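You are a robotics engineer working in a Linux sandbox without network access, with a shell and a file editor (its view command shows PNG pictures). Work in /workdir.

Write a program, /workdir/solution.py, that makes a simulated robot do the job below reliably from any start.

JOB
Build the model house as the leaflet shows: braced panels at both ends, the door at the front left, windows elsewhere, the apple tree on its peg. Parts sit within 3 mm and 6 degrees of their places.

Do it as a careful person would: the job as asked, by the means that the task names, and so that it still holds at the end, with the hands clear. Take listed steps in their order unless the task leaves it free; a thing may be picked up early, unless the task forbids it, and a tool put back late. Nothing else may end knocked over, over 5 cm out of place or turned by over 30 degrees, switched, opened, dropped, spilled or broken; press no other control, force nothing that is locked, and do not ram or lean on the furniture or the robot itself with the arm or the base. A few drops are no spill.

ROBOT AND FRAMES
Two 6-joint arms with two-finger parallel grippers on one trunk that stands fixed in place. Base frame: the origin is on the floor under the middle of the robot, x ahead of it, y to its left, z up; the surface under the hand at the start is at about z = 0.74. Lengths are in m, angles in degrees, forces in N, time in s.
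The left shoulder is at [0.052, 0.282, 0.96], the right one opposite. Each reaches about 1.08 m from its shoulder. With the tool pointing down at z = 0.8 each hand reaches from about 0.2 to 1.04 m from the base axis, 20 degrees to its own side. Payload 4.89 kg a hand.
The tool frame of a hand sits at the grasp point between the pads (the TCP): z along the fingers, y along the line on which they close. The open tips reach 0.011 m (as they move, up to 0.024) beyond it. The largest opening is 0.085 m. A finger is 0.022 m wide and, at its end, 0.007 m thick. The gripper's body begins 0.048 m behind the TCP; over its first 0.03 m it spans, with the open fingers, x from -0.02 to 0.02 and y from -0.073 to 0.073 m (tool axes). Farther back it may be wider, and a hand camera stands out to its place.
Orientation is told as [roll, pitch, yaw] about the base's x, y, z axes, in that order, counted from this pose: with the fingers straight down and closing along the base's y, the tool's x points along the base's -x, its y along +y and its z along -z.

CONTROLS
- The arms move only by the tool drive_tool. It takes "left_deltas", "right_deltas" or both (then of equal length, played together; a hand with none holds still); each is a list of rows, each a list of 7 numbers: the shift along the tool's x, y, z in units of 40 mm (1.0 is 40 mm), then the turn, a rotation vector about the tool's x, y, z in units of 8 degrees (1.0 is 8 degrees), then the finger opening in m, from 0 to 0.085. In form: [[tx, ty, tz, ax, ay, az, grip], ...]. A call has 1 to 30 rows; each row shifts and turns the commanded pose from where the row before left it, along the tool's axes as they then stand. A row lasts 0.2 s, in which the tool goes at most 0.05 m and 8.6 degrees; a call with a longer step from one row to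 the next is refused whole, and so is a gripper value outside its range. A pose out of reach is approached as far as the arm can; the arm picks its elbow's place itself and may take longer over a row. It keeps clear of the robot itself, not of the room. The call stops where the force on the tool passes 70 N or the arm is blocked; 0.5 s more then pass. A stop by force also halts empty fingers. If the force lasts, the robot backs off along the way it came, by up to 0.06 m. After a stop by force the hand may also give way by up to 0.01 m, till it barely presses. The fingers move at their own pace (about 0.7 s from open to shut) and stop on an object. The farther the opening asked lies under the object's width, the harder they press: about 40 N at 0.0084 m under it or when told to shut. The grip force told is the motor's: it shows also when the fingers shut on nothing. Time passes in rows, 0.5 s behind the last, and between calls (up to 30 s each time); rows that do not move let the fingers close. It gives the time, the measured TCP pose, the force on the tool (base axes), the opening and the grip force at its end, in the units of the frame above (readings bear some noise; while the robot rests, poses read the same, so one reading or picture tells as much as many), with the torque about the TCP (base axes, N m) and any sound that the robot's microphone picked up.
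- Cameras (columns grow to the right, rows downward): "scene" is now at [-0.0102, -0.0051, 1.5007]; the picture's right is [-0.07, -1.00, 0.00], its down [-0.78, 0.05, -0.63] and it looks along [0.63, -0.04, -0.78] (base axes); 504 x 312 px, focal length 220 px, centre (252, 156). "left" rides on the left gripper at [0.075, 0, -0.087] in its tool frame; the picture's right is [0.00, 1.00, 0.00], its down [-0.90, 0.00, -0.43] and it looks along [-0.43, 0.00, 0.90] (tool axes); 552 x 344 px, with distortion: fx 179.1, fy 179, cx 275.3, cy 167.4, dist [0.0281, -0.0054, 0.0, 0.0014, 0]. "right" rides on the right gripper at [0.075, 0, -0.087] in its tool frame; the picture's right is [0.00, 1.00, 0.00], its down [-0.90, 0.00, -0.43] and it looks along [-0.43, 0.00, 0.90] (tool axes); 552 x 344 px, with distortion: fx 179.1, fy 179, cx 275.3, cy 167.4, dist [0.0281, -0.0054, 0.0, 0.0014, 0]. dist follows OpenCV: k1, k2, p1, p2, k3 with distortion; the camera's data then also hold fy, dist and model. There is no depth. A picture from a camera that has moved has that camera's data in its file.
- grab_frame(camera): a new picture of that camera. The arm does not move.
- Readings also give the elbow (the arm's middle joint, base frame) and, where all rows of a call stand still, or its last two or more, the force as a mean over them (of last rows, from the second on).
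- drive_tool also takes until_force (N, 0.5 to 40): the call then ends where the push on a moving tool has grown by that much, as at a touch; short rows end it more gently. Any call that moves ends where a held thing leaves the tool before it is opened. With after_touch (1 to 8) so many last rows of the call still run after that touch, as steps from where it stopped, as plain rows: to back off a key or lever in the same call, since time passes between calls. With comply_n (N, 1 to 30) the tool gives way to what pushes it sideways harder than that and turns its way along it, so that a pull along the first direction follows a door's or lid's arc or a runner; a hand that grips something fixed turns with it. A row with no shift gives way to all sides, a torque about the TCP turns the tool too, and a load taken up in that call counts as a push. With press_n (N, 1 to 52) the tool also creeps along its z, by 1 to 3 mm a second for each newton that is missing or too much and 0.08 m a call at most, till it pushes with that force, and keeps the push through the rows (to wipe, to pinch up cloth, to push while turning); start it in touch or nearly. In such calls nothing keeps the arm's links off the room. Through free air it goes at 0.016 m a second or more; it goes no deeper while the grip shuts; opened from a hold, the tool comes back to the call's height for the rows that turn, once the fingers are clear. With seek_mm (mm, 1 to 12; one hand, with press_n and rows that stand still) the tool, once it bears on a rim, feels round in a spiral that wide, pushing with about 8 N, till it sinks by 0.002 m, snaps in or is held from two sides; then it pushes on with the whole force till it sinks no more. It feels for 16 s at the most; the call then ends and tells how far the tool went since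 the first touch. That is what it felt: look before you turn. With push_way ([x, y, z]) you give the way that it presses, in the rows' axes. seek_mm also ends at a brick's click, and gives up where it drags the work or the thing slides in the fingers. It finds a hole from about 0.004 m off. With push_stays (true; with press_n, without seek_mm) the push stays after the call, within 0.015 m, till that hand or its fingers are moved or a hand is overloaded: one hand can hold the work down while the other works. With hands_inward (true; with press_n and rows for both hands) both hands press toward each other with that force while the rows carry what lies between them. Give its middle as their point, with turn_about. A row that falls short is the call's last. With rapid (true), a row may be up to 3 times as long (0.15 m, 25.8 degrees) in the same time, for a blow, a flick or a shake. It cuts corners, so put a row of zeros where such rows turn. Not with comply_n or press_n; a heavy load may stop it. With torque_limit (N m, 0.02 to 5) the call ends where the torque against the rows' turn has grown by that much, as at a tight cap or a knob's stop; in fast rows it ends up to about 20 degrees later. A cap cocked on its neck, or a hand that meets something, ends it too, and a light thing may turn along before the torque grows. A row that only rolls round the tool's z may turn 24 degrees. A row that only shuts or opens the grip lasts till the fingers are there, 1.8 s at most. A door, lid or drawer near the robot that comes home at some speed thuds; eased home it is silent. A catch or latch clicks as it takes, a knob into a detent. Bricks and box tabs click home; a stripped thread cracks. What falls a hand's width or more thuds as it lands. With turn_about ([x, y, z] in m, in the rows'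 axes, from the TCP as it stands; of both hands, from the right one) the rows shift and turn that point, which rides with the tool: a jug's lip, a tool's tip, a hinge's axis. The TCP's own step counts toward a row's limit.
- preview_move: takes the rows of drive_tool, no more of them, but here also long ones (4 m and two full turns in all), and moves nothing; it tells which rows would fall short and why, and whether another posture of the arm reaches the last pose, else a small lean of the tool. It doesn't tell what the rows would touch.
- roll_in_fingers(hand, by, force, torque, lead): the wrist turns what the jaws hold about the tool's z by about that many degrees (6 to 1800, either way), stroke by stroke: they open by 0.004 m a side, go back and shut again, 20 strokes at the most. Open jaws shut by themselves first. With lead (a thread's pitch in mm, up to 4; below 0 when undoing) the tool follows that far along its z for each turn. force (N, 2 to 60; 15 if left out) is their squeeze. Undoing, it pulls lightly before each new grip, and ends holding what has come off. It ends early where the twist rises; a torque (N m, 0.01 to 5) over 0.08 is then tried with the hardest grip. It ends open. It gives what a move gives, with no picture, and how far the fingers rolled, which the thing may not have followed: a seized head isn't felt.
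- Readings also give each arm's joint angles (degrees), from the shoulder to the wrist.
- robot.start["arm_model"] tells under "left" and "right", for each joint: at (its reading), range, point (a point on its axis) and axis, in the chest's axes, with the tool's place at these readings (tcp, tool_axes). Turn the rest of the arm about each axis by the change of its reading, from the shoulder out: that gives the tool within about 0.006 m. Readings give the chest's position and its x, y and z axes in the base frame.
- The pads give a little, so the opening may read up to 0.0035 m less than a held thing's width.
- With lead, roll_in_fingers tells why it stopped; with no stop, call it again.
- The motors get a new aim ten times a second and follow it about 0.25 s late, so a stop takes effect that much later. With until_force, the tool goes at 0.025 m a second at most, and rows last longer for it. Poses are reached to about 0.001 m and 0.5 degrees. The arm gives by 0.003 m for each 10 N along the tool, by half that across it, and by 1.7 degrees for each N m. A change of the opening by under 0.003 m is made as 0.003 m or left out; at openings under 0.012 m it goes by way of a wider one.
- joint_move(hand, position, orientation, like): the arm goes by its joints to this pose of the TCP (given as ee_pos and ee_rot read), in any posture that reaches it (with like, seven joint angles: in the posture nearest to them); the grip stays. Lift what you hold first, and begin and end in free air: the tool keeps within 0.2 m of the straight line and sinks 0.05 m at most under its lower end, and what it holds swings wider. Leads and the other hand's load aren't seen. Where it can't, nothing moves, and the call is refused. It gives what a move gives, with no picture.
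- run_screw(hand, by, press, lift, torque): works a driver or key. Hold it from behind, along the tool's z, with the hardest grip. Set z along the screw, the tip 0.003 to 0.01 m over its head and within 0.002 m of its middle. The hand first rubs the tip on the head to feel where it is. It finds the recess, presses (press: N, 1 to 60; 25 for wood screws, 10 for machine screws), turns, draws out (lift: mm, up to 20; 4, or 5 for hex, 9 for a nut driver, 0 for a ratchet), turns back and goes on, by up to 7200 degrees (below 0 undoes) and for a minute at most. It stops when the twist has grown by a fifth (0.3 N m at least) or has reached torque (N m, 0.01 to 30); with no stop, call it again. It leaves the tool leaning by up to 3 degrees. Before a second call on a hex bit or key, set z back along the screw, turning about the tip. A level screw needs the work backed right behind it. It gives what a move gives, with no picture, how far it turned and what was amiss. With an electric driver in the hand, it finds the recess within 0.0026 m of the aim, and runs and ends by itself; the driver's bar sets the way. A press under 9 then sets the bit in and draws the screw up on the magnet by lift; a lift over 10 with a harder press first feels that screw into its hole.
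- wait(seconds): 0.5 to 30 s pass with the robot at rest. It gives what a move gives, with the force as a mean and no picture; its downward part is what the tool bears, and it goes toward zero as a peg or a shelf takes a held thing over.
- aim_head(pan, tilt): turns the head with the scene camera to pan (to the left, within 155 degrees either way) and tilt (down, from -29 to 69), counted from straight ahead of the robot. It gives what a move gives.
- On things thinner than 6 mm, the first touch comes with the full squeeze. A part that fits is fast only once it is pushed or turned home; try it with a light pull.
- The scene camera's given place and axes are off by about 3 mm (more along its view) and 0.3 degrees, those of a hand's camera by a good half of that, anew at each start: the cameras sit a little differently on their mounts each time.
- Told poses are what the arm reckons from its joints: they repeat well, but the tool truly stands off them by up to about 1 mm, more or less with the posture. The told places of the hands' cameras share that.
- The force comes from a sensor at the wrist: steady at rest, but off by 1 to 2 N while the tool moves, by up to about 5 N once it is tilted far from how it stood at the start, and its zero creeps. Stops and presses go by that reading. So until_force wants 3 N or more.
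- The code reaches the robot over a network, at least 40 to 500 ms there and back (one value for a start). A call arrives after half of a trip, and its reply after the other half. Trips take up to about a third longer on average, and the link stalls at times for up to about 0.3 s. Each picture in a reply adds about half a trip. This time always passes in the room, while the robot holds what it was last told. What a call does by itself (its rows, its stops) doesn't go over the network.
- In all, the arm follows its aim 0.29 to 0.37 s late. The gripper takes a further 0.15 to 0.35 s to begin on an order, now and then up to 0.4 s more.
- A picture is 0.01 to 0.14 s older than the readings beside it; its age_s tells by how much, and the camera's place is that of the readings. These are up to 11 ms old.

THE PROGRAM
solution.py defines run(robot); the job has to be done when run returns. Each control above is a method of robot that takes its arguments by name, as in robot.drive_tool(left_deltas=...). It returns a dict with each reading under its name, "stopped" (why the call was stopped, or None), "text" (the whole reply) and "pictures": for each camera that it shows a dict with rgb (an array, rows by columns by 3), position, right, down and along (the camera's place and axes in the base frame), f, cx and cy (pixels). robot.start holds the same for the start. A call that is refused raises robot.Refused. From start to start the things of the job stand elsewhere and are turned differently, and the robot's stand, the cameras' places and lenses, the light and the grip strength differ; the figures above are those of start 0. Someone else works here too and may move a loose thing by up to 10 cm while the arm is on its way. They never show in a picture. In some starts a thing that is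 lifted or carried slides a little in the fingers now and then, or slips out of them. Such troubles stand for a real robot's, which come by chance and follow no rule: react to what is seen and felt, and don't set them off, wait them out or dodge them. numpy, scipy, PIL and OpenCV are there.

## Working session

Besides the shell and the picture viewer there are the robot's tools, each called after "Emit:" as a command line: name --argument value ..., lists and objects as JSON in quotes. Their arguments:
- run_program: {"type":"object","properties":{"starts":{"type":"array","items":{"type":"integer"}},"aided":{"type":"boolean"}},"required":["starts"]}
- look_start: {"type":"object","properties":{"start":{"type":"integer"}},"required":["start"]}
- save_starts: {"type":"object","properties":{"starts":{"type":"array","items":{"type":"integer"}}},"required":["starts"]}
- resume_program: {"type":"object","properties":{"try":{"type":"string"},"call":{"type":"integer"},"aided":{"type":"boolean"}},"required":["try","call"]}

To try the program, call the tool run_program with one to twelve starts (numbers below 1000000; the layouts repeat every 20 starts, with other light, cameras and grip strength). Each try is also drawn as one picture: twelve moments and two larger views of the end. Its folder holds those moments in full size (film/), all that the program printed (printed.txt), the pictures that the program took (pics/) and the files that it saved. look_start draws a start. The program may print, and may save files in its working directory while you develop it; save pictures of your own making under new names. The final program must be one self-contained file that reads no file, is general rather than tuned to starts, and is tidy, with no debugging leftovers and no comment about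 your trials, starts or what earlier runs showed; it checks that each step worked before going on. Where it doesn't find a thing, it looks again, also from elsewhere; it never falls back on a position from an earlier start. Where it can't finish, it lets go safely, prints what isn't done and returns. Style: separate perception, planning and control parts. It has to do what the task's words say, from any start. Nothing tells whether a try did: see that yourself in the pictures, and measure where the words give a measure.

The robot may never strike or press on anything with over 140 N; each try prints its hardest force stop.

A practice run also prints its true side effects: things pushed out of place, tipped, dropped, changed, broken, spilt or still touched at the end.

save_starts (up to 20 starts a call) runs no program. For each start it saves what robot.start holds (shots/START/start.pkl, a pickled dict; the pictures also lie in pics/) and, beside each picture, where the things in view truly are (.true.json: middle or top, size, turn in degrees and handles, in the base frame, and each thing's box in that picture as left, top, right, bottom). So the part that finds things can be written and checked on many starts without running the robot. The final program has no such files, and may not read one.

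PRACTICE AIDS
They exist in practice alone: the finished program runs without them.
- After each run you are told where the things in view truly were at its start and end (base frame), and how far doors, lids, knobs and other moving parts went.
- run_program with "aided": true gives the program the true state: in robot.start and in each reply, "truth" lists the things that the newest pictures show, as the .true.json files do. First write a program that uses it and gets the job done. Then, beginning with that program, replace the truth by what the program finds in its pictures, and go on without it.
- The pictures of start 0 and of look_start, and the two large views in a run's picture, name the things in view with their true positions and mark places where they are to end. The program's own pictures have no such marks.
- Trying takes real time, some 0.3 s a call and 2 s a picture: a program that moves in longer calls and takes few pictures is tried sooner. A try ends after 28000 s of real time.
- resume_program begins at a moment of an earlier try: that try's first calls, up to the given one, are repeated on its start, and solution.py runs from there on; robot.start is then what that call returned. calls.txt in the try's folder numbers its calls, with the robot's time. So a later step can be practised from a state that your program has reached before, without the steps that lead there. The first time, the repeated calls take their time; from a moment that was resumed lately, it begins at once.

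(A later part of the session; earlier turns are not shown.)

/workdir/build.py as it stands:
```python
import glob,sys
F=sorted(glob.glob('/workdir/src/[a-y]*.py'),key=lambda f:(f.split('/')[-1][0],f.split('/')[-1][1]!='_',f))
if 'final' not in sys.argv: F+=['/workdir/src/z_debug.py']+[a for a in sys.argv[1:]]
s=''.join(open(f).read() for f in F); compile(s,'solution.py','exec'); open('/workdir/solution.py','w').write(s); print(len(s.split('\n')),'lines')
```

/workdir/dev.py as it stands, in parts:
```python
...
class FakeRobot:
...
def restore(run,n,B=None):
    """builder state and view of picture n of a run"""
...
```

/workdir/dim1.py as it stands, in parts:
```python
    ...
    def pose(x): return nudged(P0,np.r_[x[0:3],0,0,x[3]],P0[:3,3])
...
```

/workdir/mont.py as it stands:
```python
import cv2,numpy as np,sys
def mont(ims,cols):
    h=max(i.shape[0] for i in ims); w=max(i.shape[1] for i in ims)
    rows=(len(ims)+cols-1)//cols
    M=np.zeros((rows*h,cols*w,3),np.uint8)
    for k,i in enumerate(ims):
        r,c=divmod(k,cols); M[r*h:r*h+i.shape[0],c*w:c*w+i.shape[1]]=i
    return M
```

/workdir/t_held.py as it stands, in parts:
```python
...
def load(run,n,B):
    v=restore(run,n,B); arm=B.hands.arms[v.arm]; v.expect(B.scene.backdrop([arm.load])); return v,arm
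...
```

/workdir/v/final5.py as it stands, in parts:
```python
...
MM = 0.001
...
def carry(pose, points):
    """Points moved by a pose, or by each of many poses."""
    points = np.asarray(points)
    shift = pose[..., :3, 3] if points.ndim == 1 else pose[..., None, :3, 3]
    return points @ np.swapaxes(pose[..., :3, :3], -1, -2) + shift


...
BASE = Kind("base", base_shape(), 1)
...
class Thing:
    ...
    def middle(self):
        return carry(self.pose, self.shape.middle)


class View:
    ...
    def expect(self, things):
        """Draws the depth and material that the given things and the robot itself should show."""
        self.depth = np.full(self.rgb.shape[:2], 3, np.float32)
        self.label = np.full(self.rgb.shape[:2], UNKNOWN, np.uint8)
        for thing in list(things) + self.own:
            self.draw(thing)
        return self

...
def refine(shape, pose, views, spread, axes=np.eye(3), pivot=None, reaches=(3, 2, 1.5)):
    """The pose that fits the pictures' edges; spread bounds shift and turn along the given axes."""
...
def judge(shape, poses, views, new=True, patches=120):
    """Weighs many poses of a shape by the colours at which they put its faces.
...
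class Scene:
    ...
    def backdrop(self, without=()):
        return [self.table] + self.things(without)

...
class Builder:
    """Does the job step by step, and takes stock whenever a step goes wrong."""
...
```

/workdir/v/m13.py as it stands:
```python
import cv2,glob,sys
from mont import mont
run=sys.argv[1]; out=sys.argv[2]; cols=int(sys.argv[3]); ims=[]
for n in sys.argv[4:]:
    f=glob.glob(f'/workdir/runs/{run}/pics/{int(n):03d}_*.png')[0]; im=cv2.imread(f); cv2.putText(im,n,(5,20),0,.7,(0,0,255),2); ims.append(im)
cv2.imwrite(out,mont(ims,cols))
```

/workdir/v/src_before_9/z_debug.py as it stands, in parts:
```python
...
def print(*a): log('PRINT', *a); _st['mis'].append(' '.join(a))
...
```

```bash
cd /workdir && cat src/e_control.py; grep -n "def viewpoints" -A28 src/d2_planning.py; grep -n "def side_view" -A18 src/d2_planning.py;  grep -n "def route" -A45 src/d2_planning.py
```

```text
# =============================================================================
# Control
# =============================================================================

class Mishap(Exception):
    """A step went otherwise than planned; the things named have to be looked at again."""

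    def __init__(self, text, *things, place=None):
        super().__init__(text)
        self.things = [thing for thing in things if thing]
        self.place = self.things[0].middle() if place is None else place


class Stuck(Exception):
    """The job cannot be finished."""


class Arm:
    """One arm with its hand and camera. While it has a load, hold is that part's pose in the tool."""

    def __init__(self, robot, side):
        self.robot, self.side, self.sign = robot, side, 1 if side == "left" else -1
        self.linkage = Linkage(robot.start["arm_model"][side], np.array(robot.start["chest position"]))
        self.home = tool_pose((0.33, 0.58 * self.sign, 1.1), (0, 0, 0))
        self.mount, self.opening = np.eye(4), WIDEST
        self.load = self.grip = self.hold = None
        self.blocked_at = []
        self.read(robot.start)

    def read(self, reply):
        self.pose = tool_pose(reply[f"{self.side}_ee_pos"], reply[f"{self.side}_ee_rot"])
        self.width = reply[f"{self.side}_width"]
        if self.load:
            self.load.pose = self.pose @ self.hold

    def hand(self):
        return Thing(hand_at(self.width), self.pose)

    def near(self, goal, distance, angle=180):
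        return np.linalg.norm(self.pose[:3, 3] - goal[:3, 3]) < distance and turn_between(self.pose, goal) < angle

    def drive(self, goals, stride=0.045, **options):
        """Drives the tool through poses, and gives the reason if it was stopped."""
        rows, last = [], self.pose
        for goal in goals:
            count = 1 + int(max(np.linalg.norm(goal[:3, 3] - last[:3, 3]) / stride, turn_between(last, goal) / 8.4))
            poses = [blend(last, goal, share) for share in np.linspace(0, 1, count + 1)]
            for before, after in zip(poses, poses[1:]):
                step = inverse(before) @ after
                rows.append([*step[:3, 3] / 0.04, *turn_vector(step[:3, :3]) / 8, self.opening])
            last = goal
        for first in range(0, len(rows), 30):
            width = self.width
            reply = self.robot.drive_tool(**{f"{self.side}_deltas": np.array(rows[first:first + 30]).tolist()},
                                          **options)
            self.read(reply)
            if self.load and (self.width < width - 0.003 or "left the tool" in (reply["stopped"] or "")):
                self.report_slip()
            if reply["stopped"] and "blocked" in reply["stopped"]:
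                self.blocked_at.append(self.pose)
            if reply["stopped"]:
                return reply["stopped"]
        return None

    def report_slip(self):
        """Gives up a load that has slipped; if the fingers have caught it again, it is set down on the spot."""
        part, place = self.load, self.load.middle()
        self.load = part.pose = None
        self.read(self.robot.wait(seconds=1.5))
        if self.width > 0.002:
            self.set_down()
        raise Mishap(f"the {part.kind.name} slipped out of the fingers", part, place=place)

    def go(self, *goals, gently=False):
        """Moves through what should be free air, the last leg gently if asked; failing that, it feels its way back."""
        way = [self.pose, *goals]
        stopped = (self.drive(goals[:-1]) or self.creep(goals[-1])) if gently else self.drive(goals)
        if not stopped and not self.near(goals[-1], 0.002, 1) and self.near(goals[-1], 0.02, 8):
            stopped = self.creep(goals[-1])
        if stopped or not self.near(goals[-1], 0.005, 3):
            place = self.pose[:3, 3]
            leg = np.argmin([apart(a, self.pose) + apart(self.pose, b) - apart(a, b) for a, b in zip(way, goals)])
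            self.creep(*reversed(way[1:leg + 1] or way[:1]))
            raise Mishap(f"the {self.side} hand did not get where it was sent", self.load, place=place)

    def creep(self, *goals):
        """Moves slowly where no touch is expected, and gives the reason if it was stopped."""
        return self.drive(goals, 0.005, until_force=8)

    def feel(self, *goals, stride=0.004, force=4):
        """Moves gently until it gets there or the hand touches something; true at a touch."""
        start = self.pose
        stopped = self.drive(goals, stride, until_force=force)
        if stopped and "blocked" in stopped:
            self.creep(start)
            raise Mishap(f"the {self.side} arm was blocked", self.load, place=start[:3, 3])
        return stopped is not None

    def set_fingers(self, opening):
        self.opening = float(opening)
        self.drive([self.pose])

    def close_on(self, part, grip):
        self.set_fingers(0)
        if abs(self.width - grip.width) > 0.0035:
            self.grip = grip
            self.release()
            raise Mishap(f"the fingers did not close on the {part.kind.name} as planned", part)
        off = (inverse(self.pose) @ part.pose @ grip.pose)[:3, 3]
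        self.load, self.grip, self.hold = part, grip, shifted(inverse(grip.pose), off * (1, 0, 1))

    def release(self, farther=0.0):
        """Opens the fingers and draws them back from the part."""
        self.load = None
        self.set_fingers(min(WIDEST, max(self.grip.opening, self.width + 0.008)))
        self.go(backed(self.pose, self.grip.retreat + farther))

    def set_down(self):
        """Lowers the hand until what it holds rests on something, and lets go."""
        self.drive([raised(self.pose, TABLE_Z + 0.02 - self.pose[2, 3])], 0.005, until_force=4)
        self.release()

    def look(self, others):
        picture = self.robot.grab_frame(camera=self.side)["pictures"][self.side]
        return View(picture, self.mount, [self.hand(), *others])
349:    def viewpoints(self, arm, point, distance, yaws=(45, 135, -135, -45), lean=12):
350-        """Poses from which an arm's camera sees a point from several sides, above the fingers."""
351-        relief = self.airspace()
352-        x, y, _ = point - arm.linkage.foot
353-        sight = turn(Y, -12) @ Z
354-        for yaw in sorted(yaws):
355-            rotation = turn(UP, np.degrees(np.arctan2(y, x)) + yaw) @ turn(Y, -lean) @ TOOL_DOWN
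356-            tool = self.aloft(arm, relief, frame(rotation, point - rotation @ (distance * sight + CAMERA_AT)))
357-            if tool is not None:
358-                yield tool
359-
360-    def route(self, arm, goal, others=()):
361-        """The way to the air above a pose: straight up, then across above everything; a load gets more room."""
362-        start, cloud, floor, room = arm.pose, EMPTY_HAND, FLYING_HEIGHT, 0.022
363-        if arm.load:
364-            cloud = np.vstack([hand_cloud(arm.width), carry(arm.hold, arm.load.shape.cloud)])
365-            floor, room = TABLE_Z + CARRYING_GAP, 0.032
366-        relief = self.airspace([arm.load], others)
367-        rolls = [(arm.linkage.posture(pose) or [0])[0] for pose in (start, goal)]
368-        first, last = (pose @ upright(yaw=roll) for pose, roll in zip((start, goal), rolls))
369-        across = np.linalg.norm(goal[:2, 3] - start[:2, 3])
370-        turning = turn_between(first, last) + abs(rolls[1] - rolls[0])
371-        count = 1 + int(max(across / 0.018, turning / 4))
372-        poses = [blend(first, last, s) @ upright(yaw=-np.interp(s, (0, 1), rolls))
373-                 for s in np.linspace(0, 1, count + 1)]
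374-        heights = []
375-        for pose in poses:
376-            points, posture = carry(pose, cloud), arm.linkage.posture(pose)
377-            clearances = [relief.clearance(points) - room, points[:, 2].min() - floor]
341:    def side_view(self, arm, tool):
342-        """A pose that is turned crosswise to another one, for a second look at what lies below it; or None."""
343-        relief = self.airspace()
344-        poses = [self.aloft(arm, relief, tool @ upright(yaw=angle)) for angle in (-80, 80)]
345-        roll = (arm.linkage.posture(tool) or [0])[0]
346-        poses = [pose for pose in poses if pose is not None and abs(arm.linkage.posture(pose)[0] - roll) < 120]
347-        return min(poses, key=lambda pose: turn_between(pose, arm.pose), default=None)
348-
349-    def viewpoints(self, arm, point, distance, yaws=(45, 135, -135, -45), lean=12):
350-        """Poses from which an arm's camera sees a point from several sides, above the fingers."""
351-        relief = self.airspace()
352-        x, y, _ = point - arm.linkage.foot
353-        sight = turn(Y, -12) @ Z
354-        for yaw in sorted(yaws):
355-            rotation = turn(UP, np.degrees(np.arctan2(y, x)) + yaw) @ turn(Y, -lean) @ TOOL_DOWN
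356-            tool = self.aloft(arm, relief, frame(rotation, point - rotation @ (distance * sight + CAMERA_AT)))
357-            if tool is not None:
358-                yield tool
359-
360:    def route(self, arm, goal, others=()):
361-        """The way to the air above a pose: straight up, then across above everything; a load gets more room."""
362-        start, cloud, floor, room = arm.pose, EMPTY_HAND, FLYING_HEIGHT, 0.022
363-        if arm.load:
364-            cloud = np.vstack([hand_cloud(arm.width), carry(arm.hold, arm.load.shape.cloud)])
365-            floor, room = TABLE_Z + CARRYING_GAP, 0.032
366-        relief = self.airspace([arm.load], others)
367-        rolls = [(arm.linkage.posture(pose) or [0])[0] for pose in (start, goal)]
368-        first, last = (pose @ upright(yaw=roll) for pose, roll in zip((start, goal), rolls))
369-        across = np.linalg.norm(goal[:2, 3] - start[:2, 3])
370-        turning = turn_between(first, last) + abs(rolls[1] - rolls[0])
371-        count = 1 + int(max(across / 0.018, turning / 4))
372-        poses = [blend(first, last, s) @ upright(yaw=-np.interp(s, (0, 1), rolls))
373-                 for s in np.linspace(0, 1, count + 1)]
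374-        heights = []
375-        for pose in poses:
376-            points, posture = carry(pose, cloud), arm.linkage.posture(pose)
377-            clearances = [relief.clearance(points) - room, points[:, 2].min() - floor]
378-            if posture:
379-                clearances.append(relief.clearance(arm_cloud(posture[1])) - 0.02)
380-            heights.append(pose[2, 3] - min(0, *clearances))
381-        steps = np.abs(np.arange(count + 1)[:, None] - np.arange(count + 1))
382-        heights = (np.array(heights) - 0.015 * np.maximum(steps - 1, 0)).max(1)
383-        flight = [raised(pose, height - pose[2, 3]) for pose, height in zip(poses, heights)]
384-        return [flight[0], *flight[:-1:2], flight[-1], flight[-1]]
```

```bash
cd /workdir && cat > v/gaps.py <<'E'
import sys,glob,re
for run in sys.argv[1:]:
    L=[l.split() for l in open(f'/workdir/runs/{run}/calls.txt')]
    P=sorted((int(f.split('/')[-1].split('_')[0]),f.split('_')[-1][0]) for f in glob.glob(f'/workdir/runs/{run}/pics/*.png'))[3:]
    k=0;out=[]
    for a,b in zip(L,L[1:]):
        if b[3]=='grab_frame': k+=1
        if float(b[1])-float(a[1])>14 or b[3]=='wait': out.append('call %s t%s +%.0fs %s after pic %s%s'%(b[0],b[1],float(b[1])-float(a[1]),b[3][:4],*P[k-1]))
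    print(run,len(P),k,*out,sep='\n  ')
E
python v/gaps.py 038_start5012 038_start5019 037_start5003
```

```text
038_start5012
  161
  161
  call 20 t71.5 +31s driv after pic 25l
038_start5019
  223
  223
  call 19 t67.2 +29s driv after pic 24l
  call 147 t351.8 +16s driv after pic 177r
  call 165 t399.0 +16s driv after pic 197l
  call 649 t1286.2 +2s wait after pic 699l
037_start5003
  190
  190
  call 21 t73.7 +34s driv after pic 26l
  call 144 t357.3 +2s wait after pic 162r
  call 154 t395.6 +18s driv after pic 185r
  call 172 t457.3 +15s driv after pic 205r
  call 185 t482.3 +2s wait after pic 215r
```

```bash
cd /workdir && cat > v/seq.py <<'E'
import sys,glob,json
run,a,b=sys.argv[1],int(sys.argv[2]),int(sys.argv[3])
L=[l.split() for l in open(f'/workdir/runs/{run}/calls.txt')]
P=sorted((int(f.split('/')[-1].split('_')[0]),f) for f in glob.glob(f'/workdir/runs/{run}/pics/*.png'))[3:]
k=0;t=0
for l in L:
    s=''
    if l[3]=='grab_frame': p=json.load(open(P[k][1][:-4]+'.json')); s='pic %s %s'%(P[k][1].split('/')[-1][:5],[round(x,3) for x in p['position']]); k+=1
    if a<=int(l[0])<=b: print(l[0], '+%.1f'%(float(l[1])-t) if not s else s+'\n',end='; ' if not s else '')
    t=float(l[1])
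E
python v/seq.py 038_start5019 105 250; echo; echo; python v/seq.py 037_start5003 180 270
```

```text
105 +1.1; 106 pic 132_r [0.447, -0.051, 0.973]
107 +1.8; 108 +4.5; 109 +0.8; 110 pic 136_r [0.42, -0.121, 0.955]
111 +4.5; 112 pic 139_r [0.447, -0.424, 0.958]
113 +3.6; 114 +0.9; 115 pic 142_r [0.364, -0.375, 0.954]
116 +1.2; 117 +3.1; 118 +1.3; 119 +3.3; 120 +1.1; 121 +1.4; 122 +2.6; 123 pic 151_r [0.392, -0.283, 0.946]
124 +1.0; 125 +2.9; 126 +1.0; 127 +1.3; 128 +1.1; 129 +6.4; 130 pic 159_r [0.462, -0.114, 1.029]
131 +4.4; 132 pic 161_r [0.326, -0.189, 1.03]
133 +4.8; 134 pic 163_r [0.398, -0.324, 1.029]
135 +4.2; 136 pic 165_r [0.536, -0.252, 1.03]
137 +12.9; 138 +2.9; 139 +0.8; 140 pic 170_r [0.446, -0.127, 0.952]
141 +4.4; 142 pic 172_r [0.335, -0.189, 0.952]
143 +4.6; 144 pic 174_r [0.399, -0.299, 0.952]
145 +4.4; 146 pic 177_r [0.509, -0.236, 0.951]
147 +16.5; 148 pic 179_r [0.438, -0.421, 1.176]
149 +3.3; 150 pic 182_r [0.713, -0.449, 1.174]
151 +3.6; 152 pic 184_r [0.652, -0.099, 1.174]
153 +3.0; 154 pic 186_r [0.438, -0.1, 1.177]
155 +5.6; 156 +3.8; 157 pic 189_l [0.437, 0.42, 1.177]
158 +3.3; 159 pic 192_l [0.713, 0.449, 1.172]
160 +3.6; 161 +0.9; 162 pic 195_l [0.651, 0.1, 1.172]
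163 +3.1; 164 pic 197_l [0.437, 0.1, 1.177]
165 +16.4; 166 +1.0; 167 pic 201_l [0.941, 0.139, 0.962]
168 +4.5; 169 pic 203_l [0.823, 0.185, 0.962]
170 +4.4; 171 pic 205_l [0.776, 0.069, 0.961]
172 +4.5; 173 pic 207_l [0.895, 0.02, 0.961]
174 +13.4; 175 +0.9; 176 pic 211_l [0.373, -0.031, 0.955]
177 +4.7; 178 pic 213_l [0.802, 0.035, 0.957]
179 +3.6; 180 +0.9; 181 pic 216_l [0.772, -0.056, 0.955]
182 +1.2; 183 +3.1; 184 +1.5; 185 +4.7; 186 +3.1; 187 pic 223_l [0.375, -0.03, 0.935]
188 +2.1; 189 +2.2; 190 +1.5; 191 +1.1; 192 pic 228_l [0.374, -0.028, 0.972]
193 +7.4; 194 +0.8; 195 +6.0; 196 +1.1; 197 pic 233_r [0.542, -0.004, 0.956]
198 +5.5; 199 pic 236_r [0.78, -0.238, 0.957]
200 +3.7; 201 +0.8; 202 pic 239_r [0.753, -0.145, 0.954]
203 +1.3; 204 +3.1; 205 +1.4; 206 +3.2; 207 +1.2; 208 pic 245_r [0.544, -0.004, 0.935]
209 +2.1; 210 +1.6; 211 +0.9; 212 pic 249_r [0.543, -0.005, 0.928]
213 +1.8; 214 +1.4; 215 +0.9; 216 pic 253_r [0.542, -0.004, 0.929]
217 +1.9; 218 +1.4; 219 +0.9; 220 pic 258_r [0.541, -0.005, 0.928]
221 +2.0; 222 +2.0; 223 +1.3; 224 +1.1; 225 pic 263_r [0.542, -0.005, 0.971]
226 +2.7; 227 +4.5; 228 +0.9; 229 pic 267_r [0.52, -0.075, 0.955]
230 +4.9; 231 pic 269_r [0.813, -0.521, 0.958]
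232 +3.6; 233 +0.8; 234 pic 272_r [0.722, -0.493, 0.955]
235 +1.3; 236 +3.1; 237 +1.4; 238 +5.4; 239 +2.0; 240 pic 279_r [0.519, -0.076, 0.936]
241 +2.1; 242 +1.5; 243 +0.9; 244 pic 283_r [0.518, -0.076, 0.929]
245 +1.9; 246 +1.5; 247 +0.9; 248 pic 287_r [0.518, -0.077, 0.928]
249 +1.7; 250 +1.5; 

180 pic 215_r [0.78, -0.567, 0.954]
181 +1.2; 182 +3.2; 183 +1.4; 184 +4.5; 185 +2.1; 186 +1.1; 187 +4.5; 188 pic 224_r [0.656, -0.076, 1.018]
189 +4.5; 190 pic 226_r [0.513, -0.139, 1.024]
191 +4.7; 192 pic 228_r [0.574, -0.281, 1.024]
193 +4.3; 194 +0.9; 195 pic 231_r [0.717, -0.22, 0.99]
196 +12.4; 197 +2.8; 198 +1.5; 199 pic 236_r [0.684, -0.153, 0.986]
200 +4.5; 201 pic 238_r [0.564, -0.192, 0.985]
202 +4.5; 203 +1.1; 204 pic 241_r [0.602, -0.312, 0.983]
205 +4.5; 206 pic 243_r [0.723, -0.274, 0.988]
207 +13.2; 208 +0.9; 209 pic 247_r [0.493, -0.08, 0.956]
210 +4.9; 211 pic 249_r [0.612, -0.3, 0.959]
212 +3.7; 213 +0.9; 214 pic 252_r [0.571, -0.212, 0.954]
215 +1.3; 216 +3.3; 217 +1.3; 218 +2.8; 219 +2.8; 220 +6.8; 221 +4.9; 222 +2.7; 223 pic 262_r [0.424, -0.283, 0.946]
224 +1.0; 225 +1.9; 226 +2.4; 227 +1.4; 228 +1.1; 229 +1.1; 230 +4.6; 231 pic 270_r [0.549, -0.226, 1.03]
232 +4.5; 233 pic 272_r [0.397, -0.262, 1.029]
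234 +4.9; 235 pic 275_r [0.433, -0.413, 1.03]
236 +4.3; 237 pic 277_r [0.584, -0.379, 1.03]
238 +6.6; 239 +1.0; 240 pic 280_r [0.557, -0.164, 0.955]
241 +4.6; 242 pic 282_r [0.55, -0.369, 0.957]
243 +3.7; 244 +0.9; 245 pic 285_r [0.456, -0.387, 0.955]
246 +1.3; 247 +3.1; 248 +1.6; 249 +3.3; 250 +3.2; 251 pic 292_r [0.558, -0.164, 0.936]
252 +2.1; 253 +2.0; 254 +1.4; 255 +1.1; 256 pic 297_r [0.558, -0.164, 0.974]
257 +5.4; 258 +3.4; 259 pic 300_r [0.558, -0.663, 0.889]
260 +3.9; 261 +3.6; 262 pic 303_r [0.597, -0.746, 0.843]
263 +1.2; 264 +2.2; 265 +1.3; 266 +4.4; 267 +1.0; 268 pic 309_r [0.492, -0.281, 0.971]
269 +2.9; 270 +2.7; 
```

```bash
cd /workdir && python v/seq.py 038_start5012 385 577
```

```text
385 +2.0; 386 +1.7; 387 +1.3; 388 +1.2; 389 pic 435_r [0.48, -0.238, 1.033]
390 +1.5; 391 +3.5; 392 pic 438_r [0.487, -0.086, 1.025]
393 +5.9; 394 +1.7; 395 pic 441_r [0.711, -0.604, 0.934]
396 +3.7; 397 +1.9; 398 pic 444_r [0.685, -0.512, 0.93]
399 +1.2; 400 +2.7; 401 +1.4; 402 +5.2; 403 +1.3; 404 pic 451_r [0.486, -0.087, 0.997]
405 +1.5; 406 +1.1; 407 +1.6; 408 +1.4; 409 +1.2; 410 pic 457_r [0.489, -0.088, 1.05]
411 +6.7; 412 +0.9; 413 +6.6; 414 +1.0; 415 pic 462_l [0.562, -0.091, 1.072]
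416 +5.3; 417 +0.9; 418 pic 465_l [0.714, 0.31, 0.963]
419 +3.7; 420 +0.9; 421 pic 468_l [0.805, 0.343, 0.953]
422 +1.3; 423 +2.9; 424 pic 471_l [0.87, 0.334, 1.029]
425 +4.5; 426 pic 474_l [0.719, 0.365, 1.028]
427 +4.7; 428 pic 476_l [0.688, 0.213, 1.029]
429 +4.5; 430 pic 478_l [0.84, 0.181, 1.029]
431 +12.7; 432 +3.1; 433 pic 481_l [0.815, 0.404, 1.046]
434 +4.3; 435 +0.9; 436 pic 484_l [0.69, 0.417, 1.067]
437 +4.7; 438 pic 486_l [0.678, 0.291, 1.046]
439 +4.7; 440 pic 488_l [0.803, 0.278, 1.07]
441 +12.3; 442 +1.1; 443 pic 492_l [0.564, -0.095, 1.072]
444 +5.6; 445 +0.9; 446 pic 495_l [0.682, 0.386, 0.964]
447 +3.7; 448 +0.9; 449 pic 498_l [0.774, 0.418, 0.953]
450 +1.2; 451 +2.0; 452 +1.3; 453 +5.4; 454 +1.3; 455 pic 504_l [0.562, -0.091, 1.072]
456 +2.4; 457 +3.3; 458 +1.3; 459 +1.0; 460 pic 509_l [0.562, -0.092, 1.056]
461 +6.3; 462 +0.9; 463 +7.7; 464 +2.5; 465 +0.9; 466 pic 516_r [0.611, 0.025, 1.065]
467 +5.1; 468 pic 518_r [0.386, -0.097, 1.065]
469 +5.9; 470 pic 520_r [0.507, -0.322, 1.064]
471 +4.7; 472 pic 522_r [0.733, -0.199, 1.064]
473 +5.3; 474 pic 524_r [0.554, -0.242, 1.092]
475 +4.4; 476 +3.2; 477 pic 527_r [0.819, -0.02, 0.898]
478 +3.9; 479 +3.4; 480 pic 530_r [0.741, -0.077, 0.894]
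481 +1.3; 482 +2.1; 483 +1.6; 484 +4.0; 485 +1.5; 486 pic 537_r [0.555, -0.241, 1.067]
487 +2.3; 488 +2.0; 489 +1.3; 490 +1.0; 491 pic 542_r [0.555, -0.243, 1.081]
492 +5.2; 493 +0.9; 494 +7.0; 495 +1.0; 496 pic 547_l [0.558, -0.169, 1.1]
497 +4.9; 498 +2.6; 499 pic 550_l [0.257, 0.176, 0.914]
500 +3.7; 501 +3.0; 502 pic 553_l [0.349, 0.205, 0.909]
503 +1.5; 504 +2.3; 505 +1.3; 506 +4.6; 507 +1.9; 508 pic 559_l [0.557, -0.17, 1.077]
509 +2.0; 510 +2.1; 511 +1.4; 512 +1.1; 513 pic 565_l [0.559, -0.17, 1.097]
514 +1.5; 515 +3.4; 516 pic 568_l [0.564, -0.014, 1.099]
517 +4.4; 518 +2.6; 519 pic 571_l [0.55, 0.279, 0.915]
520 +3.5; 521 +2.9; 522 pic 574_l [0.63, 0.332, 0.91]
523 +1.3; 524 +2.3; 525 +1.6; 526 +4.0; 527 +1.5; 528 pic 580_l [0.565, -0.014, 1.077]
529 +2.0; 530 +1.9; 531 +1.2; 532 +1.1; 533 pic 585_l [0.564, -0.013, 1.097]
534 +5.8; 535 +1.0; 536 +7.4; 537 +2.5; 538 +1.1; 539 pic 592_r [0.611, 0.025, 1.065]
540 +5.1; 541 pic 594_r [0.386, -0.098, 1.065]
542 +5.9; 543 pic 596_r [0.509, -0.321, 1.065]
544 +4.7; 545 pic 598_r [0.733, -0.2, 1.065]
546 +10.7; 547 +2.9; 548 +4.6; 549 pic 602_r [0.619, 0.035, 0.965]
550 +4.4; 551 +1.3; 552 pic 605_r [0.703, -0.151, 0.947]
553 +3.7; 554 +1.5; 555 pic 608_r [0.792, -0.112, 0.941]
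556 +1.3; 557 +2.3; 558 +2.2; 559 +3.2; 560 +5.8; 561 pic 615_r [0.619, 0.035, 0.945]
562 +4.3; 563 +2.1; 564 +1.4; 565 +0.9; 566 pic 620_r [0.616, 0.037, 0.958]
567 +1.6; 568 +3.4; 569 pic 623_r [0.609, 0.025, 1.064]
570 +5.1; 571 pic 625_r [0.385, -0.097, 1.064]
572 +6.0; 573 pic 627_r [0.506, -0.323, 1.065]
574 +4.7; 575 pic 629_r [0.731, -0.199, 1.065]
576 +7.1; 577 +1.0; 
```

```bash
cd /workdir && cat > solution.py <<'E'
def run(robot):
    print(robot.start["text"][:1500])
E
```

```text
(no output)
```

Emit:
resume_program --try "038_start5019" --call 120

```text
start 5019: the program ran to its end; ended at 273 s after 0 calls; force stops 0; side effects: mh post5 is still touched; picture: runs/039_start5019/film.png
truly, at the start (base frame, m): slate base middle [0.514, -0.034, 0.755], turned 161.0 degrees; grooved post middle [0.845, -0.03, 0.783], turned 21.0 degrees; grooved post middle [0.518, -0.221, 0.783], turned 6.0 degrees; grooved post middle [0.441, -0.247, 0.783], turned -149.0 degrees; grooved post middle [0.786, -0.453, 0.783], turned 130.0 degrees; grooved post middle [0.825, -0.178, 0.783], turned 69.0 degrees; grooved post middle [0.435, -0.351, 0.783], turned 111.0 degrees; braced panel middle [0.765, -0.35, 0.779], turned -90.0 degrees; braced panel middle [0.815, -0.26, 0.779], turned -90.0 degrees; window panel middle [0.815, -0.35, 0.779], turned -90.0 degrees; window panel middle [0.715, -0.35, 0.779], turned -90.0 degrees; window panel middle [0.765, -0.26, 0.779], turned -90.0 degrees; door panel middle [0.715, -0.26, 0.779], turned -90.0 degrees; loft floor middle [0.515, 0.236, 0.752], turned 29.0 degrees; gable middle [0.656, -0.426, 0.771], turned -81.0 degrees; gable middle [0.752, -0.535, 0.771], turned -65.0 degrees
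truly, at the end (base frame, m): slate base middle [0.514, -0.034, 0.755], turned 161.0 degrees; grooved post middle [0.845, -0.03, 0.783], turned 21.0 degrees; grooved post middle [0.59, -0.099, 0.801], turned -19.0 degrees; grooved post middle [0.518, -0.075, 0.801], turned -109.0 degrees; grooved post middle [0.786, -0.453, 0.783], turned 130.0 degrees; grooved post middle [0.825, -0.178, 0.783], turned 69.0 degrees; grooved post middle [0.445, -0.056, 0.805], turned 161.0 degrees; braced panel middle [0.765, -0.35, 0.779], turned -90.0 degrees; braced panel middle [0.815, -0.26, 0.779], turned -90.0 degrees; window panel middle [0.815, -0.35, 0.779], turned -90.0 degrees; window panel middle [0.715, -0.35, 0.779], turned -90.0 degrees; window panel middle [0.765, -0.26, 0.779], turned -90.0 degrees; door panel middle [0.715, -0.26, 0.779], turned -90.0 degrees; loft floor middle [0.515, 0.236, 0.752], turned 29.0 degrees; gable middle [0.656, -0.426, 0.771], turned -81.0 degrees; gable middle [0.752, -0.535, 0.771], turned -65.0 degrees
clock: 273.2
left_ee_pos: [0.3295, 0.5804, 1.0989]
left_ee_rot: [0.0, -0.1, 0.0]
left_force: [0.5, -0.9, -0.3]
left_moment: [0.14, 0.08, 0.0]
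left_width: 0.0853
left_grasp_force: 0.1
left_joint angles: [-56.1, -29.4, 0.0, 117.9, 88.5, 90.0, -56.2]
left_elbow: [-0.0511, 0.243, 1.33]
right_ee_pos: [0.4473, -0.0492, 0.8608]
right_ee_rot: [0.0, -0.1, 71.2]
right_force: [0.3, 1.3, 0.7]
right_moment: [-0.09, 0.0, 0.03]
right_width: 0.022
right_grasp_force: 38.6
right_joint angles: [29.3, 17.5, 0.0, 114.6, 132.2, 90.0, -42.0]
right_elbow: [0.1679, -0.351, 1.3651]
right joints allow a turn about the tool's z of: [210.0, -130.0]
chest position: [0.0001, -0.0, 0.9601]
chest axes: [[1.0, 0.0, 0.0], [0.0, 1.0, 0.0], [0.0, 0.0, 1.0]]
head pan, tilt: [-1.0, 50.5]
stopped in row 3 (right hand): the force on the tool changed by as much as was asked; the commanded pose now lies on the row's line, as far along as the tool got
```

Emit:
resume_program --try "037_start5003" --call 219

```text
start 5003: the program ran to its end; ended at 570 s after 0 calls; force stops 0; side effects: mh post1 is still touched; picture: runs/040_start5003/film.png
truly, at the start (base frame, m): slate base middle [0.47, -0.115, 0.755], turned 173.0 degrees; grooved post middle [0.694, -0.589, 0.783], turned 152.0 degrees; grooved post middle [0.842, -0.61, 0.783], turned 53.0 degrees; grooved post middle [0.654, -0.639, 0.783], turned -122.0 degrees; grooved post middle [0.477, -0.373, 0.783], turned 72.0 degrees; grooved post middle [0.658, -0.536, 0.783], turned -30.0 degrees; grooved post middle [0.393, -0.562, 0.783], turned -119.0 degrees; braced panel middle [0.704, -0.422, 0.779], turned -95.0 degrees; braced panel middle [0.762, -0.337, 0.779], turned -95.0 degrees; window panel middle [0.754, -0.426, 0.779], turned -95.0 degrees; window panel middle [0.654, -0.417, 0.779], turned -95.0 degrees; window panel middle [0.712, -0.332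, 0.779], turned -95.0 degrees; door panel middle [0.662, -0.328, 0.779], turned -95.0 degrees; loft floor middle [0.46, 0.208, 0.752], turned 93.0 degrees; gable middle [0.513, -0.537, 0.771], turned -104.0 degrees; gable middle [0.821, -0.523, 0.771], turned -113.0 degrees
truly, at the end (base frame, m): slate base middle [0.47, -0.115, 0.755], turned 173.0 degrees; grooved post middle [0.566, -0.088, 0.811], turned 83.0 degrees; grooved post middle [0.557, -0.164, 0.801], turned 83.0 degrees; grooved post middle [0.407, -0.145, 0.801], turned -7.0 degrees; grooved post middle [0.482, -0.155, 0.801], turned -97.0 degrees; braced panel middle [0.704, -0.422, 0.779], turned -95.0 degrees; braced panel middle [0.762, -0.337, 0.779], turned -95.0 degrees; window panel middle [0.754, -0.426, 0.779], turned -95.0 degrees; window panel middle [0.654, -0.417, 0.779], turned -95.0 degrees; window panel middle [0.712, -0.332, 0.779], turned -95.0 degrees; door panel middle [0.662, -0.328, 0.779], turned -95.0 degrees; loft floor middle [0.46, 0.208, 0.752], turned 93.0 degrees; gable middle [0.513, -0.537, 0.771], turned -104.0 degrees; gable middle [0.821, -0.523, 0.771], turned -113.0 degrees; thatched roof middle [0.746, 0.17, 0.787], turned -89.0 degrees; chimney middle [0.623, 0.281, 0.761], turned -132.0 degrees
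clock: 569.8
left_ee_pos: [0.3283, 0.5803, 1.1002]
left_ee_rot: [0.0, -0.3, 0.3]
left_force: [0.3, -0.9, -0.2]
left_moment: [0.12, 0.06, 0.0]
left_width: 0.0853
left_grasp_force: 0.0
left_joint angles: [-56.5, -29.8, 0.0, 117.9, 88.4, 89.7, -56.2]
left_elbow: [-0.051, 0.2401, 1.3289]
right_ee_pos: [0.5685, -0.0892, 0.8541]
right_ee_rot: [0.0, -0.2, -7.3]
right_force: [0.6, 0.5, 0.7]
right_moment: [-0.05, 0.15, 0.03]
right_width: 0.022
right_grasp_force: 24.0
right_joint angles: [20.3, 25.9, 0.0, 103.0, 129.0, 90.1, 27.6]
right_elbow: [0.232, -0.3488, 1.3419]
right joints allow a turn about the tool's z of: [140.0, -200.0]
chest position: [0.0001, 0.0, 0.9601]
chest axes: [[1.0, 0.0, 0.0], [0.0, 1.0, 0.0], [0.0, 0.0, 1.0]]
head pan, tilt: [-14.2, 52.0]
stopped in row 10 (right hand): the force on the tool changed by as much as was asked; the commanded pose now lies on the row's line, as far along as the tool got
```

```bash
cd /workdir && python build.py final && md5sum solution.py && python v/seq.py 038_start5019 248 470 | awk '{print}' | cut -c1-150
```

```text
2322 lines
2651c6150e0b2b3b79a80088ef1e1784  solution.py
248 pic 287_r [0.518, -0.077, 0.928]
249 +1.7; 250 +1.5; 251 +0.9; 252 pic 291_r [0.518, -0.077, 0.929]
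253 +1.9; 254 +1.4; 255 +0.9; 256 pic 296_r [0.518, -0.076, 0.928]
257 +1.8; 258 +1.5; 259 +0.9; 260 pic 300_r [0.518, -0.077, 0.928]
261 +1.7; 262 +1.5; 263 +1.0; 264 pic 304_r [0.519, -0.075, 0.929]
265 +1.9; 266 +1.4; 267 +0.9; 268 pic 308_r [0.517, -0.079, 0.927]
269 +1.9; 270 +1.6; 271 +0.9; 272 pic 312_r [0.518, -0.077, 0.928]
273 +1.9; 274 +1.5; 275 +0.9; 276 pic 316_r [0.519, -0.077, 0.928]
277 +1.7; 278 +1.8; 279 +0.9; 280 pic 320_r [0.518, -0.078, 0.928]
281 +1.9; 282 +1.8; 283 +0.8; 284 pic 325_r [0.518, -0.077, 0.927]
285 +2.0; 286 +1.4; 287 +0.9; 288 pic 329_r [0.517, -0.079, 0.929]
289 +1.9; 290 +1.5; 291 +0.9; 292 pic 333_r [0.518, -0.079, 0.928]
293 +1.9; 294 +1.6; 295 +0.8; 296 pic 337_r [0.517, -0.079, 0.928]
297 +2.0; 298 +1.4; 299 +0.9; 300 pic 341_r [0.515, -0.078, 0.927]
301 +1.9; 302 +1.5; 303 +0.9; 304 pic 345_r [0.519, -0.079, 0.929]
305 +1.9; 306 +1.4; 307 +0.9; 308 pic 349_r [0.518, -0.076, 0.928]
309 +2.0; 310 +1.6; 311 +0.8; 312 +2.7; 313 pic 355_r [0.592, 0.053, 0.946]
314 +3.0; 315 +2.7; 316 +1.3; 317 +1.1; 318 +6.0; 319 +6.3; 320 +0.9; 321 pic 363_l [0.734, 0.152, 1.028]
322 +4.4; 323 pic 365_l [0.595, 0.224, 1.028]
324 +4.7; 325 pic 368_l [0.524, 0.087, 1.029]
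326 +4.4; 327 pic 370_l [0.662, 0.015, 1.029]
328 +6.7; 329 +0.9; 330 pic 373_l [0.469, 0.019, 0.954]
331 +3.5; 332 pic 375_l [0.578, 0.062, 0.957]
333 +3.6; 334 +0.9; 335 pic 378_l [0.564, 0.159, 0.954]
336 +1.3; 337 +3.0; 338 +1.3; 339 +2.5; 340 +1.5; 341 pic 384_l [0.47, 0.019, 0.934]
342 +2.2; 343 +2.3; 344 +1.3; 345 +1.1; 346 pic 390_l [0.471, 0.019, 0.973]
347 +5.1; 348 +3.1; 349 pic 393_l [0.352, -0.188, 0.894]
350 +3.8; 351 +3.5; 352 pic 396_l [0.391, -0.276, 0.89]
353 +1.1; 354 +1.9; 355 +1.2; 356 +3.4; 357 +1.8; 358 pic 402_l [0.439, -0.206, 0.931]
359 +5.2; 360 +1.1; 361 +3.8; 362 +0.9; 363 pic 408_r [0.439, -0.404, 0.875]
364 +1.0; 365 +2.3; 366 +1.3; 367 +1.3; 368 +1.3; 369 +6.7; 370 +2.9; 371 +0.9; 372 +5.9; 373 pic 418_r [0.364, -0.309, 0.969]
374 +2.9; 375 +2.7; 376 +1.2; 377 +1.1; 378 pic 423_r [0.365, -0.31, 0.957]
379 +4.4; 380 +0.9; 381 pic 426_r [0.446, -0.051, 0.955]
382 +3.9; 383 pic 429_r [0.426, -0.384, 0.957]
384 +3.6; 385 +0.8; 386 pic 432_r [0.365, -0.31, 0.955]
387 +1.3; 388 +3.0; 389 +1.5; 390 +3.9; 391 +3.1; 392 pic 438_r [0.447, -0.052, 0.936]
393 +1.9; 394 +2.1; 395 +1.2; 396 +1.1; 397 pic 443_r [0.447, -0.053, 0.972]
398 +1.6; 399 +2.5; 400 pic 446_r [0.579, -0.134, 0.997]
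401 +4.3; 402 +1.3; 403 pic 449_r [0.741, -0.271, 0.945]
404 +3.6; 405 +1.5; 406 pic 452_r [0.814, -0.334, 0.941]
407 +1.1; 408 +2.5; 409 +1.5; 410 +3.9; 411 +1.7; 412 pic 459_r [0.578, -0.133, 0.996]
413 +1.9; 414 +4.9; 415 +1.3; 416 +1.1; 417 pic 464_r [0.579, -0.133, 0.964]
418 +1.5; 419 +2.4; 420 pic 467_r [0.433, -0.088, 0.996]
421 +5.0; 422 +1.0; 423 pic 470_r [0.692, -0.362, 0.945]
424 +3.6; 425 +1.5; 426 pic 473_r [0.764, -0.423, 0.94]
427 +1.2; 428 +2.4; 429 +1.5; 430 +4.5; 431 +1.7; 432 pic 480_r [0.433, -0.087, 0.996]
433 +1.9; 434 +4.7; 435 +1.3; 436 +1.1; 437 pic 485_r [0.433, -0.088, 0.965]
438 +1.5; 439 +3.9; 440 pic 488_r [0.484, -0.064, 0.997]
441 +3.9; 442 +1.3; 443 pic 491_r [0.692, -0.244, 0.945]
444 +3.6; 445 +1.5; 446 pic 494_r [0.767, -0.182, 0.941]
447 +1.1; 448 +2.5; 449 +1.3; 450 +3.3; 451 +1.7; 452 pic 500_r [0.484, -0.065, 0.996]
453 +1.9; 454 +4.8; 455 +1.2; 456 +1.1; 457 pic 505_r [0.482, -0.066, 0.964]
458 +1.4; 459 +3.1; 460 pic 509_r [0.411, -0.039, 0.997]
461 +4.3; 462 +1.3; 463 pic 512_r [0.642, -0.336, 0.944]
464 +3.6; 465 +1.5; 466 pic 515_r [0.716, -0.274, 0.941]
467 +1.1; 468 +2.5; 469 +1.3; 470 +3.9; 
```

```bash
cd /workdir && PYTHONPATH=$PYTHONPATH:. python v/m13.py 038_start5019 v/a.png 3 267 272 279 283 291 308 333 349 355
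```

```text
(no output)
```

View /workdir/v/a.png

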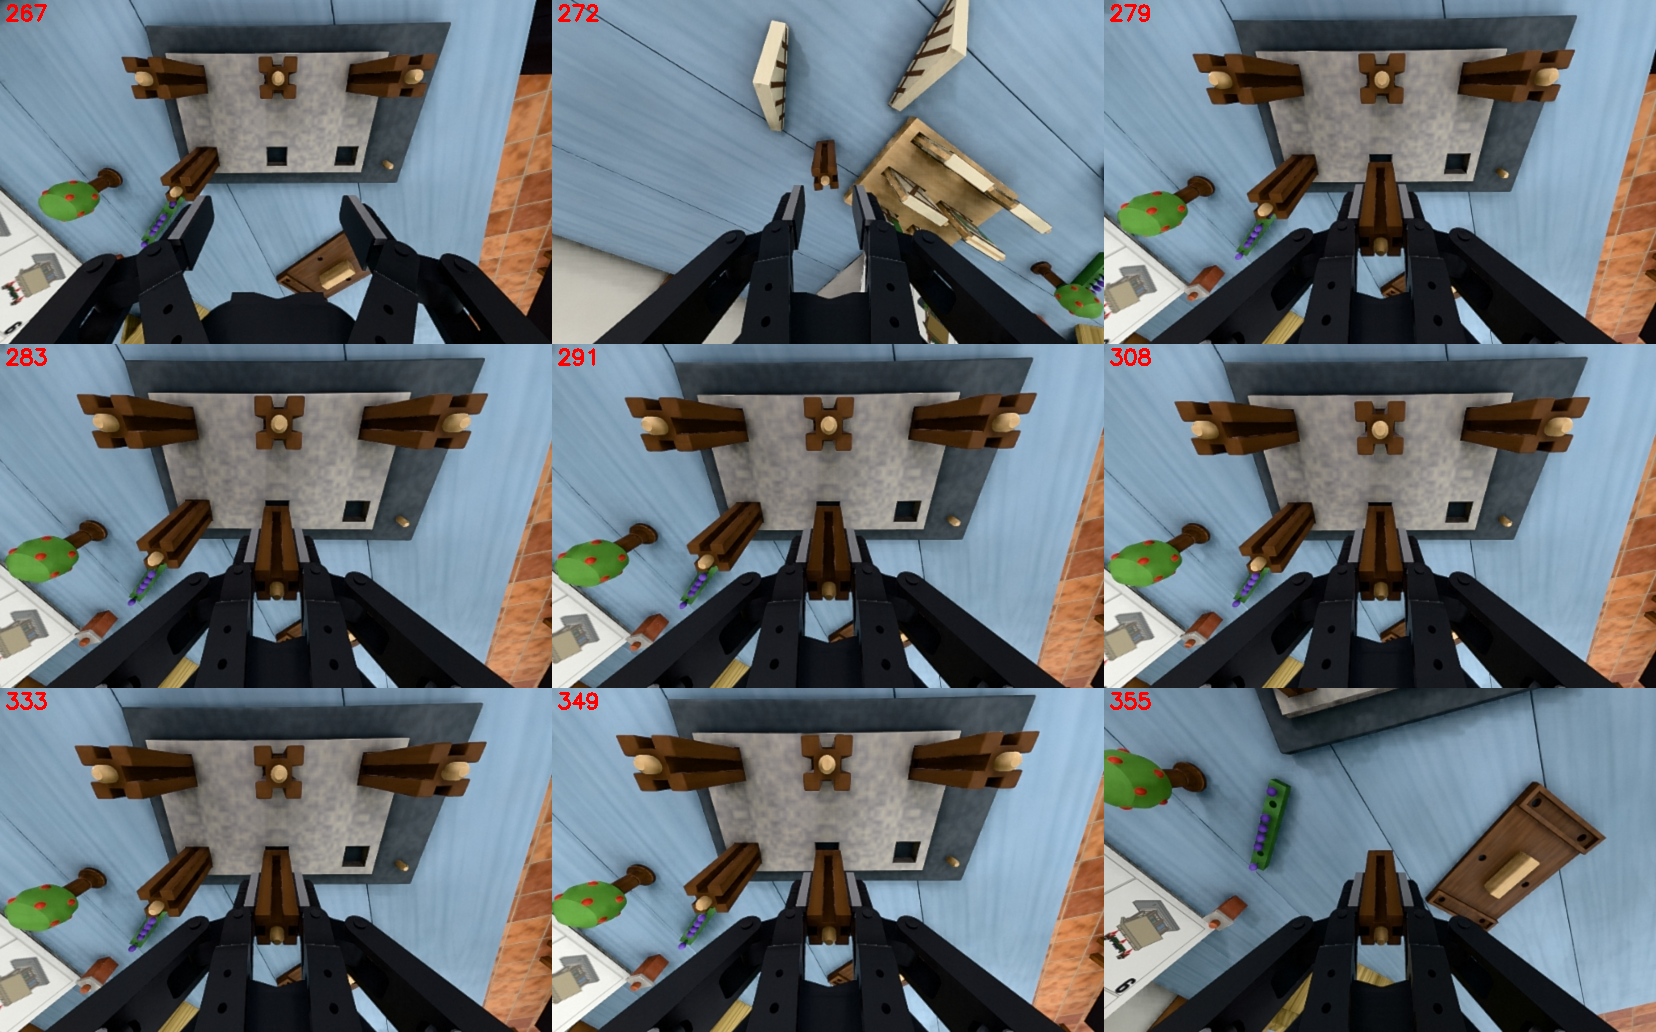

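```bash
cd /workdir && nproc && cat > v/far.py <<'E'
from dev import *
import multiprocessing as mp, os
def job(run):
    d=glob.glob(f'/workdir/runs/{run}*')[0]; B=Builder(FakeRobot(int(d.split('start')[1]))); sc=B.scene; out=[]
    N=len(glob.glob(d+'/p*.pkl'))
    for n in range(28,N,2):
        v=restore(run,n,B)
        if sc.base.pose is None: continue
        b=sc.base.pose; v.expect(sc.backdrop([sc.base])); ev,sight=judge(BASE.shape,b,[v],new=False,patches=600)
        if sight<0.15: continue
        p=refine(BASE.shape,b,[v],np.array([0.6*MM,0.6*MM,0,0,0,0.3])*4); r=v.pose[:3,3]-sc.base.middle()
        out.append((np.linalg.norm(r[:2]),r[2],np.linalg.norm(carry(p,BASE.shape.middle)-sc.base.middle())*1000,sight))
    return out
if __name__=='__main__':
    with mp.Pool(2) as P: R=np.array(sum(P.map(job,['033_start40%d'%i for i in range(10,18)]),[]))
    np.save('v/far.npy',R); D=np.hypot(R[:,0],R[:,1])
    for name,x,edges in (('distance',D,np.arange(.15,.85,.05)),('across',R[:,0],np.arange(0,.8,.05))):
        print(name)
        for a,b in zip(edges,edges[1:]):
            m=(x>=a)&(x<b)
            if m.sum(): print('  %.2f-%.2f n=%3d median %.1f p90 %.1f max %.1f'%(a,b,m.sum(),*np.percentile(R[m,2],[50,90,100])))
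E
ls runs | grep ^033; time PYTHONPATH=$PYTHONPATH:. OMP_NUM_THREADS=1 python v/far.py
```

```text
2
033_start3019
033_start4000
033_start4002
033_start4004
033_start4006
033_start4009
033_start4013
033_start4015
033_start4016
033_start4017multiprocessing.pool.RemoteTraceback: 
"""
Traceback (most recent call last):
  File "/workdir/v/far.py", line 4, in job
    d=glob.glob(f'/workdir/runs/{run}*')[0]; B=Builder(FakeRobot(int(d.split('start')[1]))); sc=B.scene; out=[]
      ~~~~~~~~~~~~~~~~~~~~~~~~~~~~~~~~~~^^^
IndexError: list index out of range
"""

The above exception was the direct cause of the following exception:

Traceback (most recent call last):
  File "/workdir/v/far.py", line 15, in <module>
    with mp.Pool(2) as P: R=np.array(sum(P.map(job,['033_start40%d'%i for i in range(10,18)]),[]))
                                         ~~~~~^^^^^^^^^^^^^^^^^^^^^^^^^^^^^^^^^^^^^^^^^^^^^^^
IndexError: list index out of range

real	0m14.406s
user	0m24.728s
sys	0m0.451s
```

```bash
cd /workdir && sed -i "s/\['033_start40%d'%i for i in range(10,18)\]/[os.path.basename(f) for f in glob.glob('runs\/033_*')]/" v/far.py && time PYTHONPATH=$PYTHONPATH:. OMP_NUM_THREADS=1 python v/far.py
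```

```text
distance
  0.15-0.20 n= 28 median 0.2 p90 0.3 max 0.5
  0.20-0.25 n=150 median 0.3 p90 0.7 max 1.4
  0.25-0.30 n=142 median 0.4 p90 1.3 max 2.4
  0.30-0.35 n= 54 median 0.7 p90 1.8 max 2.5
  0.35-0.40 n=115 median 0.9 p90 1.9 max 3.7
  0.40-0.45 n= 15 median 1.5 p90 2.9 max 3.6
  0.45-0.50 n=  9 median 2.6 p90 3.6 max 3.9
  0.50-0.55 n=  3 median 4.5 p90 4.6 max 4.6
  0.55-0.60 n=  5 median 2.5 p90 4.0 max 4.8
across
  0.00-0.05 n= 64 median 0.3 p90 0.6 max 0.8
  0.05-0.10 n= 92 median 0.3 p90 1.0 max 1.4
  0.10-0.15 n=133 median 0.3 p90 0.8 max 1.9
  0.15-0.20 n=132 median 0.8 p90 1.6 max 3.6
  0.20-0.25 n= 32 median 1.0 p90 2.3 max 2.7
  0.25-0.30 n= 23 median 1.3 p90 1.9 max 2.5
  0.30-0.35 n= 17 median 1.5 p90 2.2 max 2.8
  0.35-0.40 n= 11 median 1.5 p90 3.6 max 3.7
  0.40-0.45 n=  7 median 2.6 p90 3.4 max 3.5
  0.45-0.50 n=  5 median 3.9 p90 4.6 max 4.6
  0.50-0.55 n=  5 median 2.5 p90 4.0 max 4.8
real	0m34.488s
user	0m55.525s
sys	0m1.088s
```

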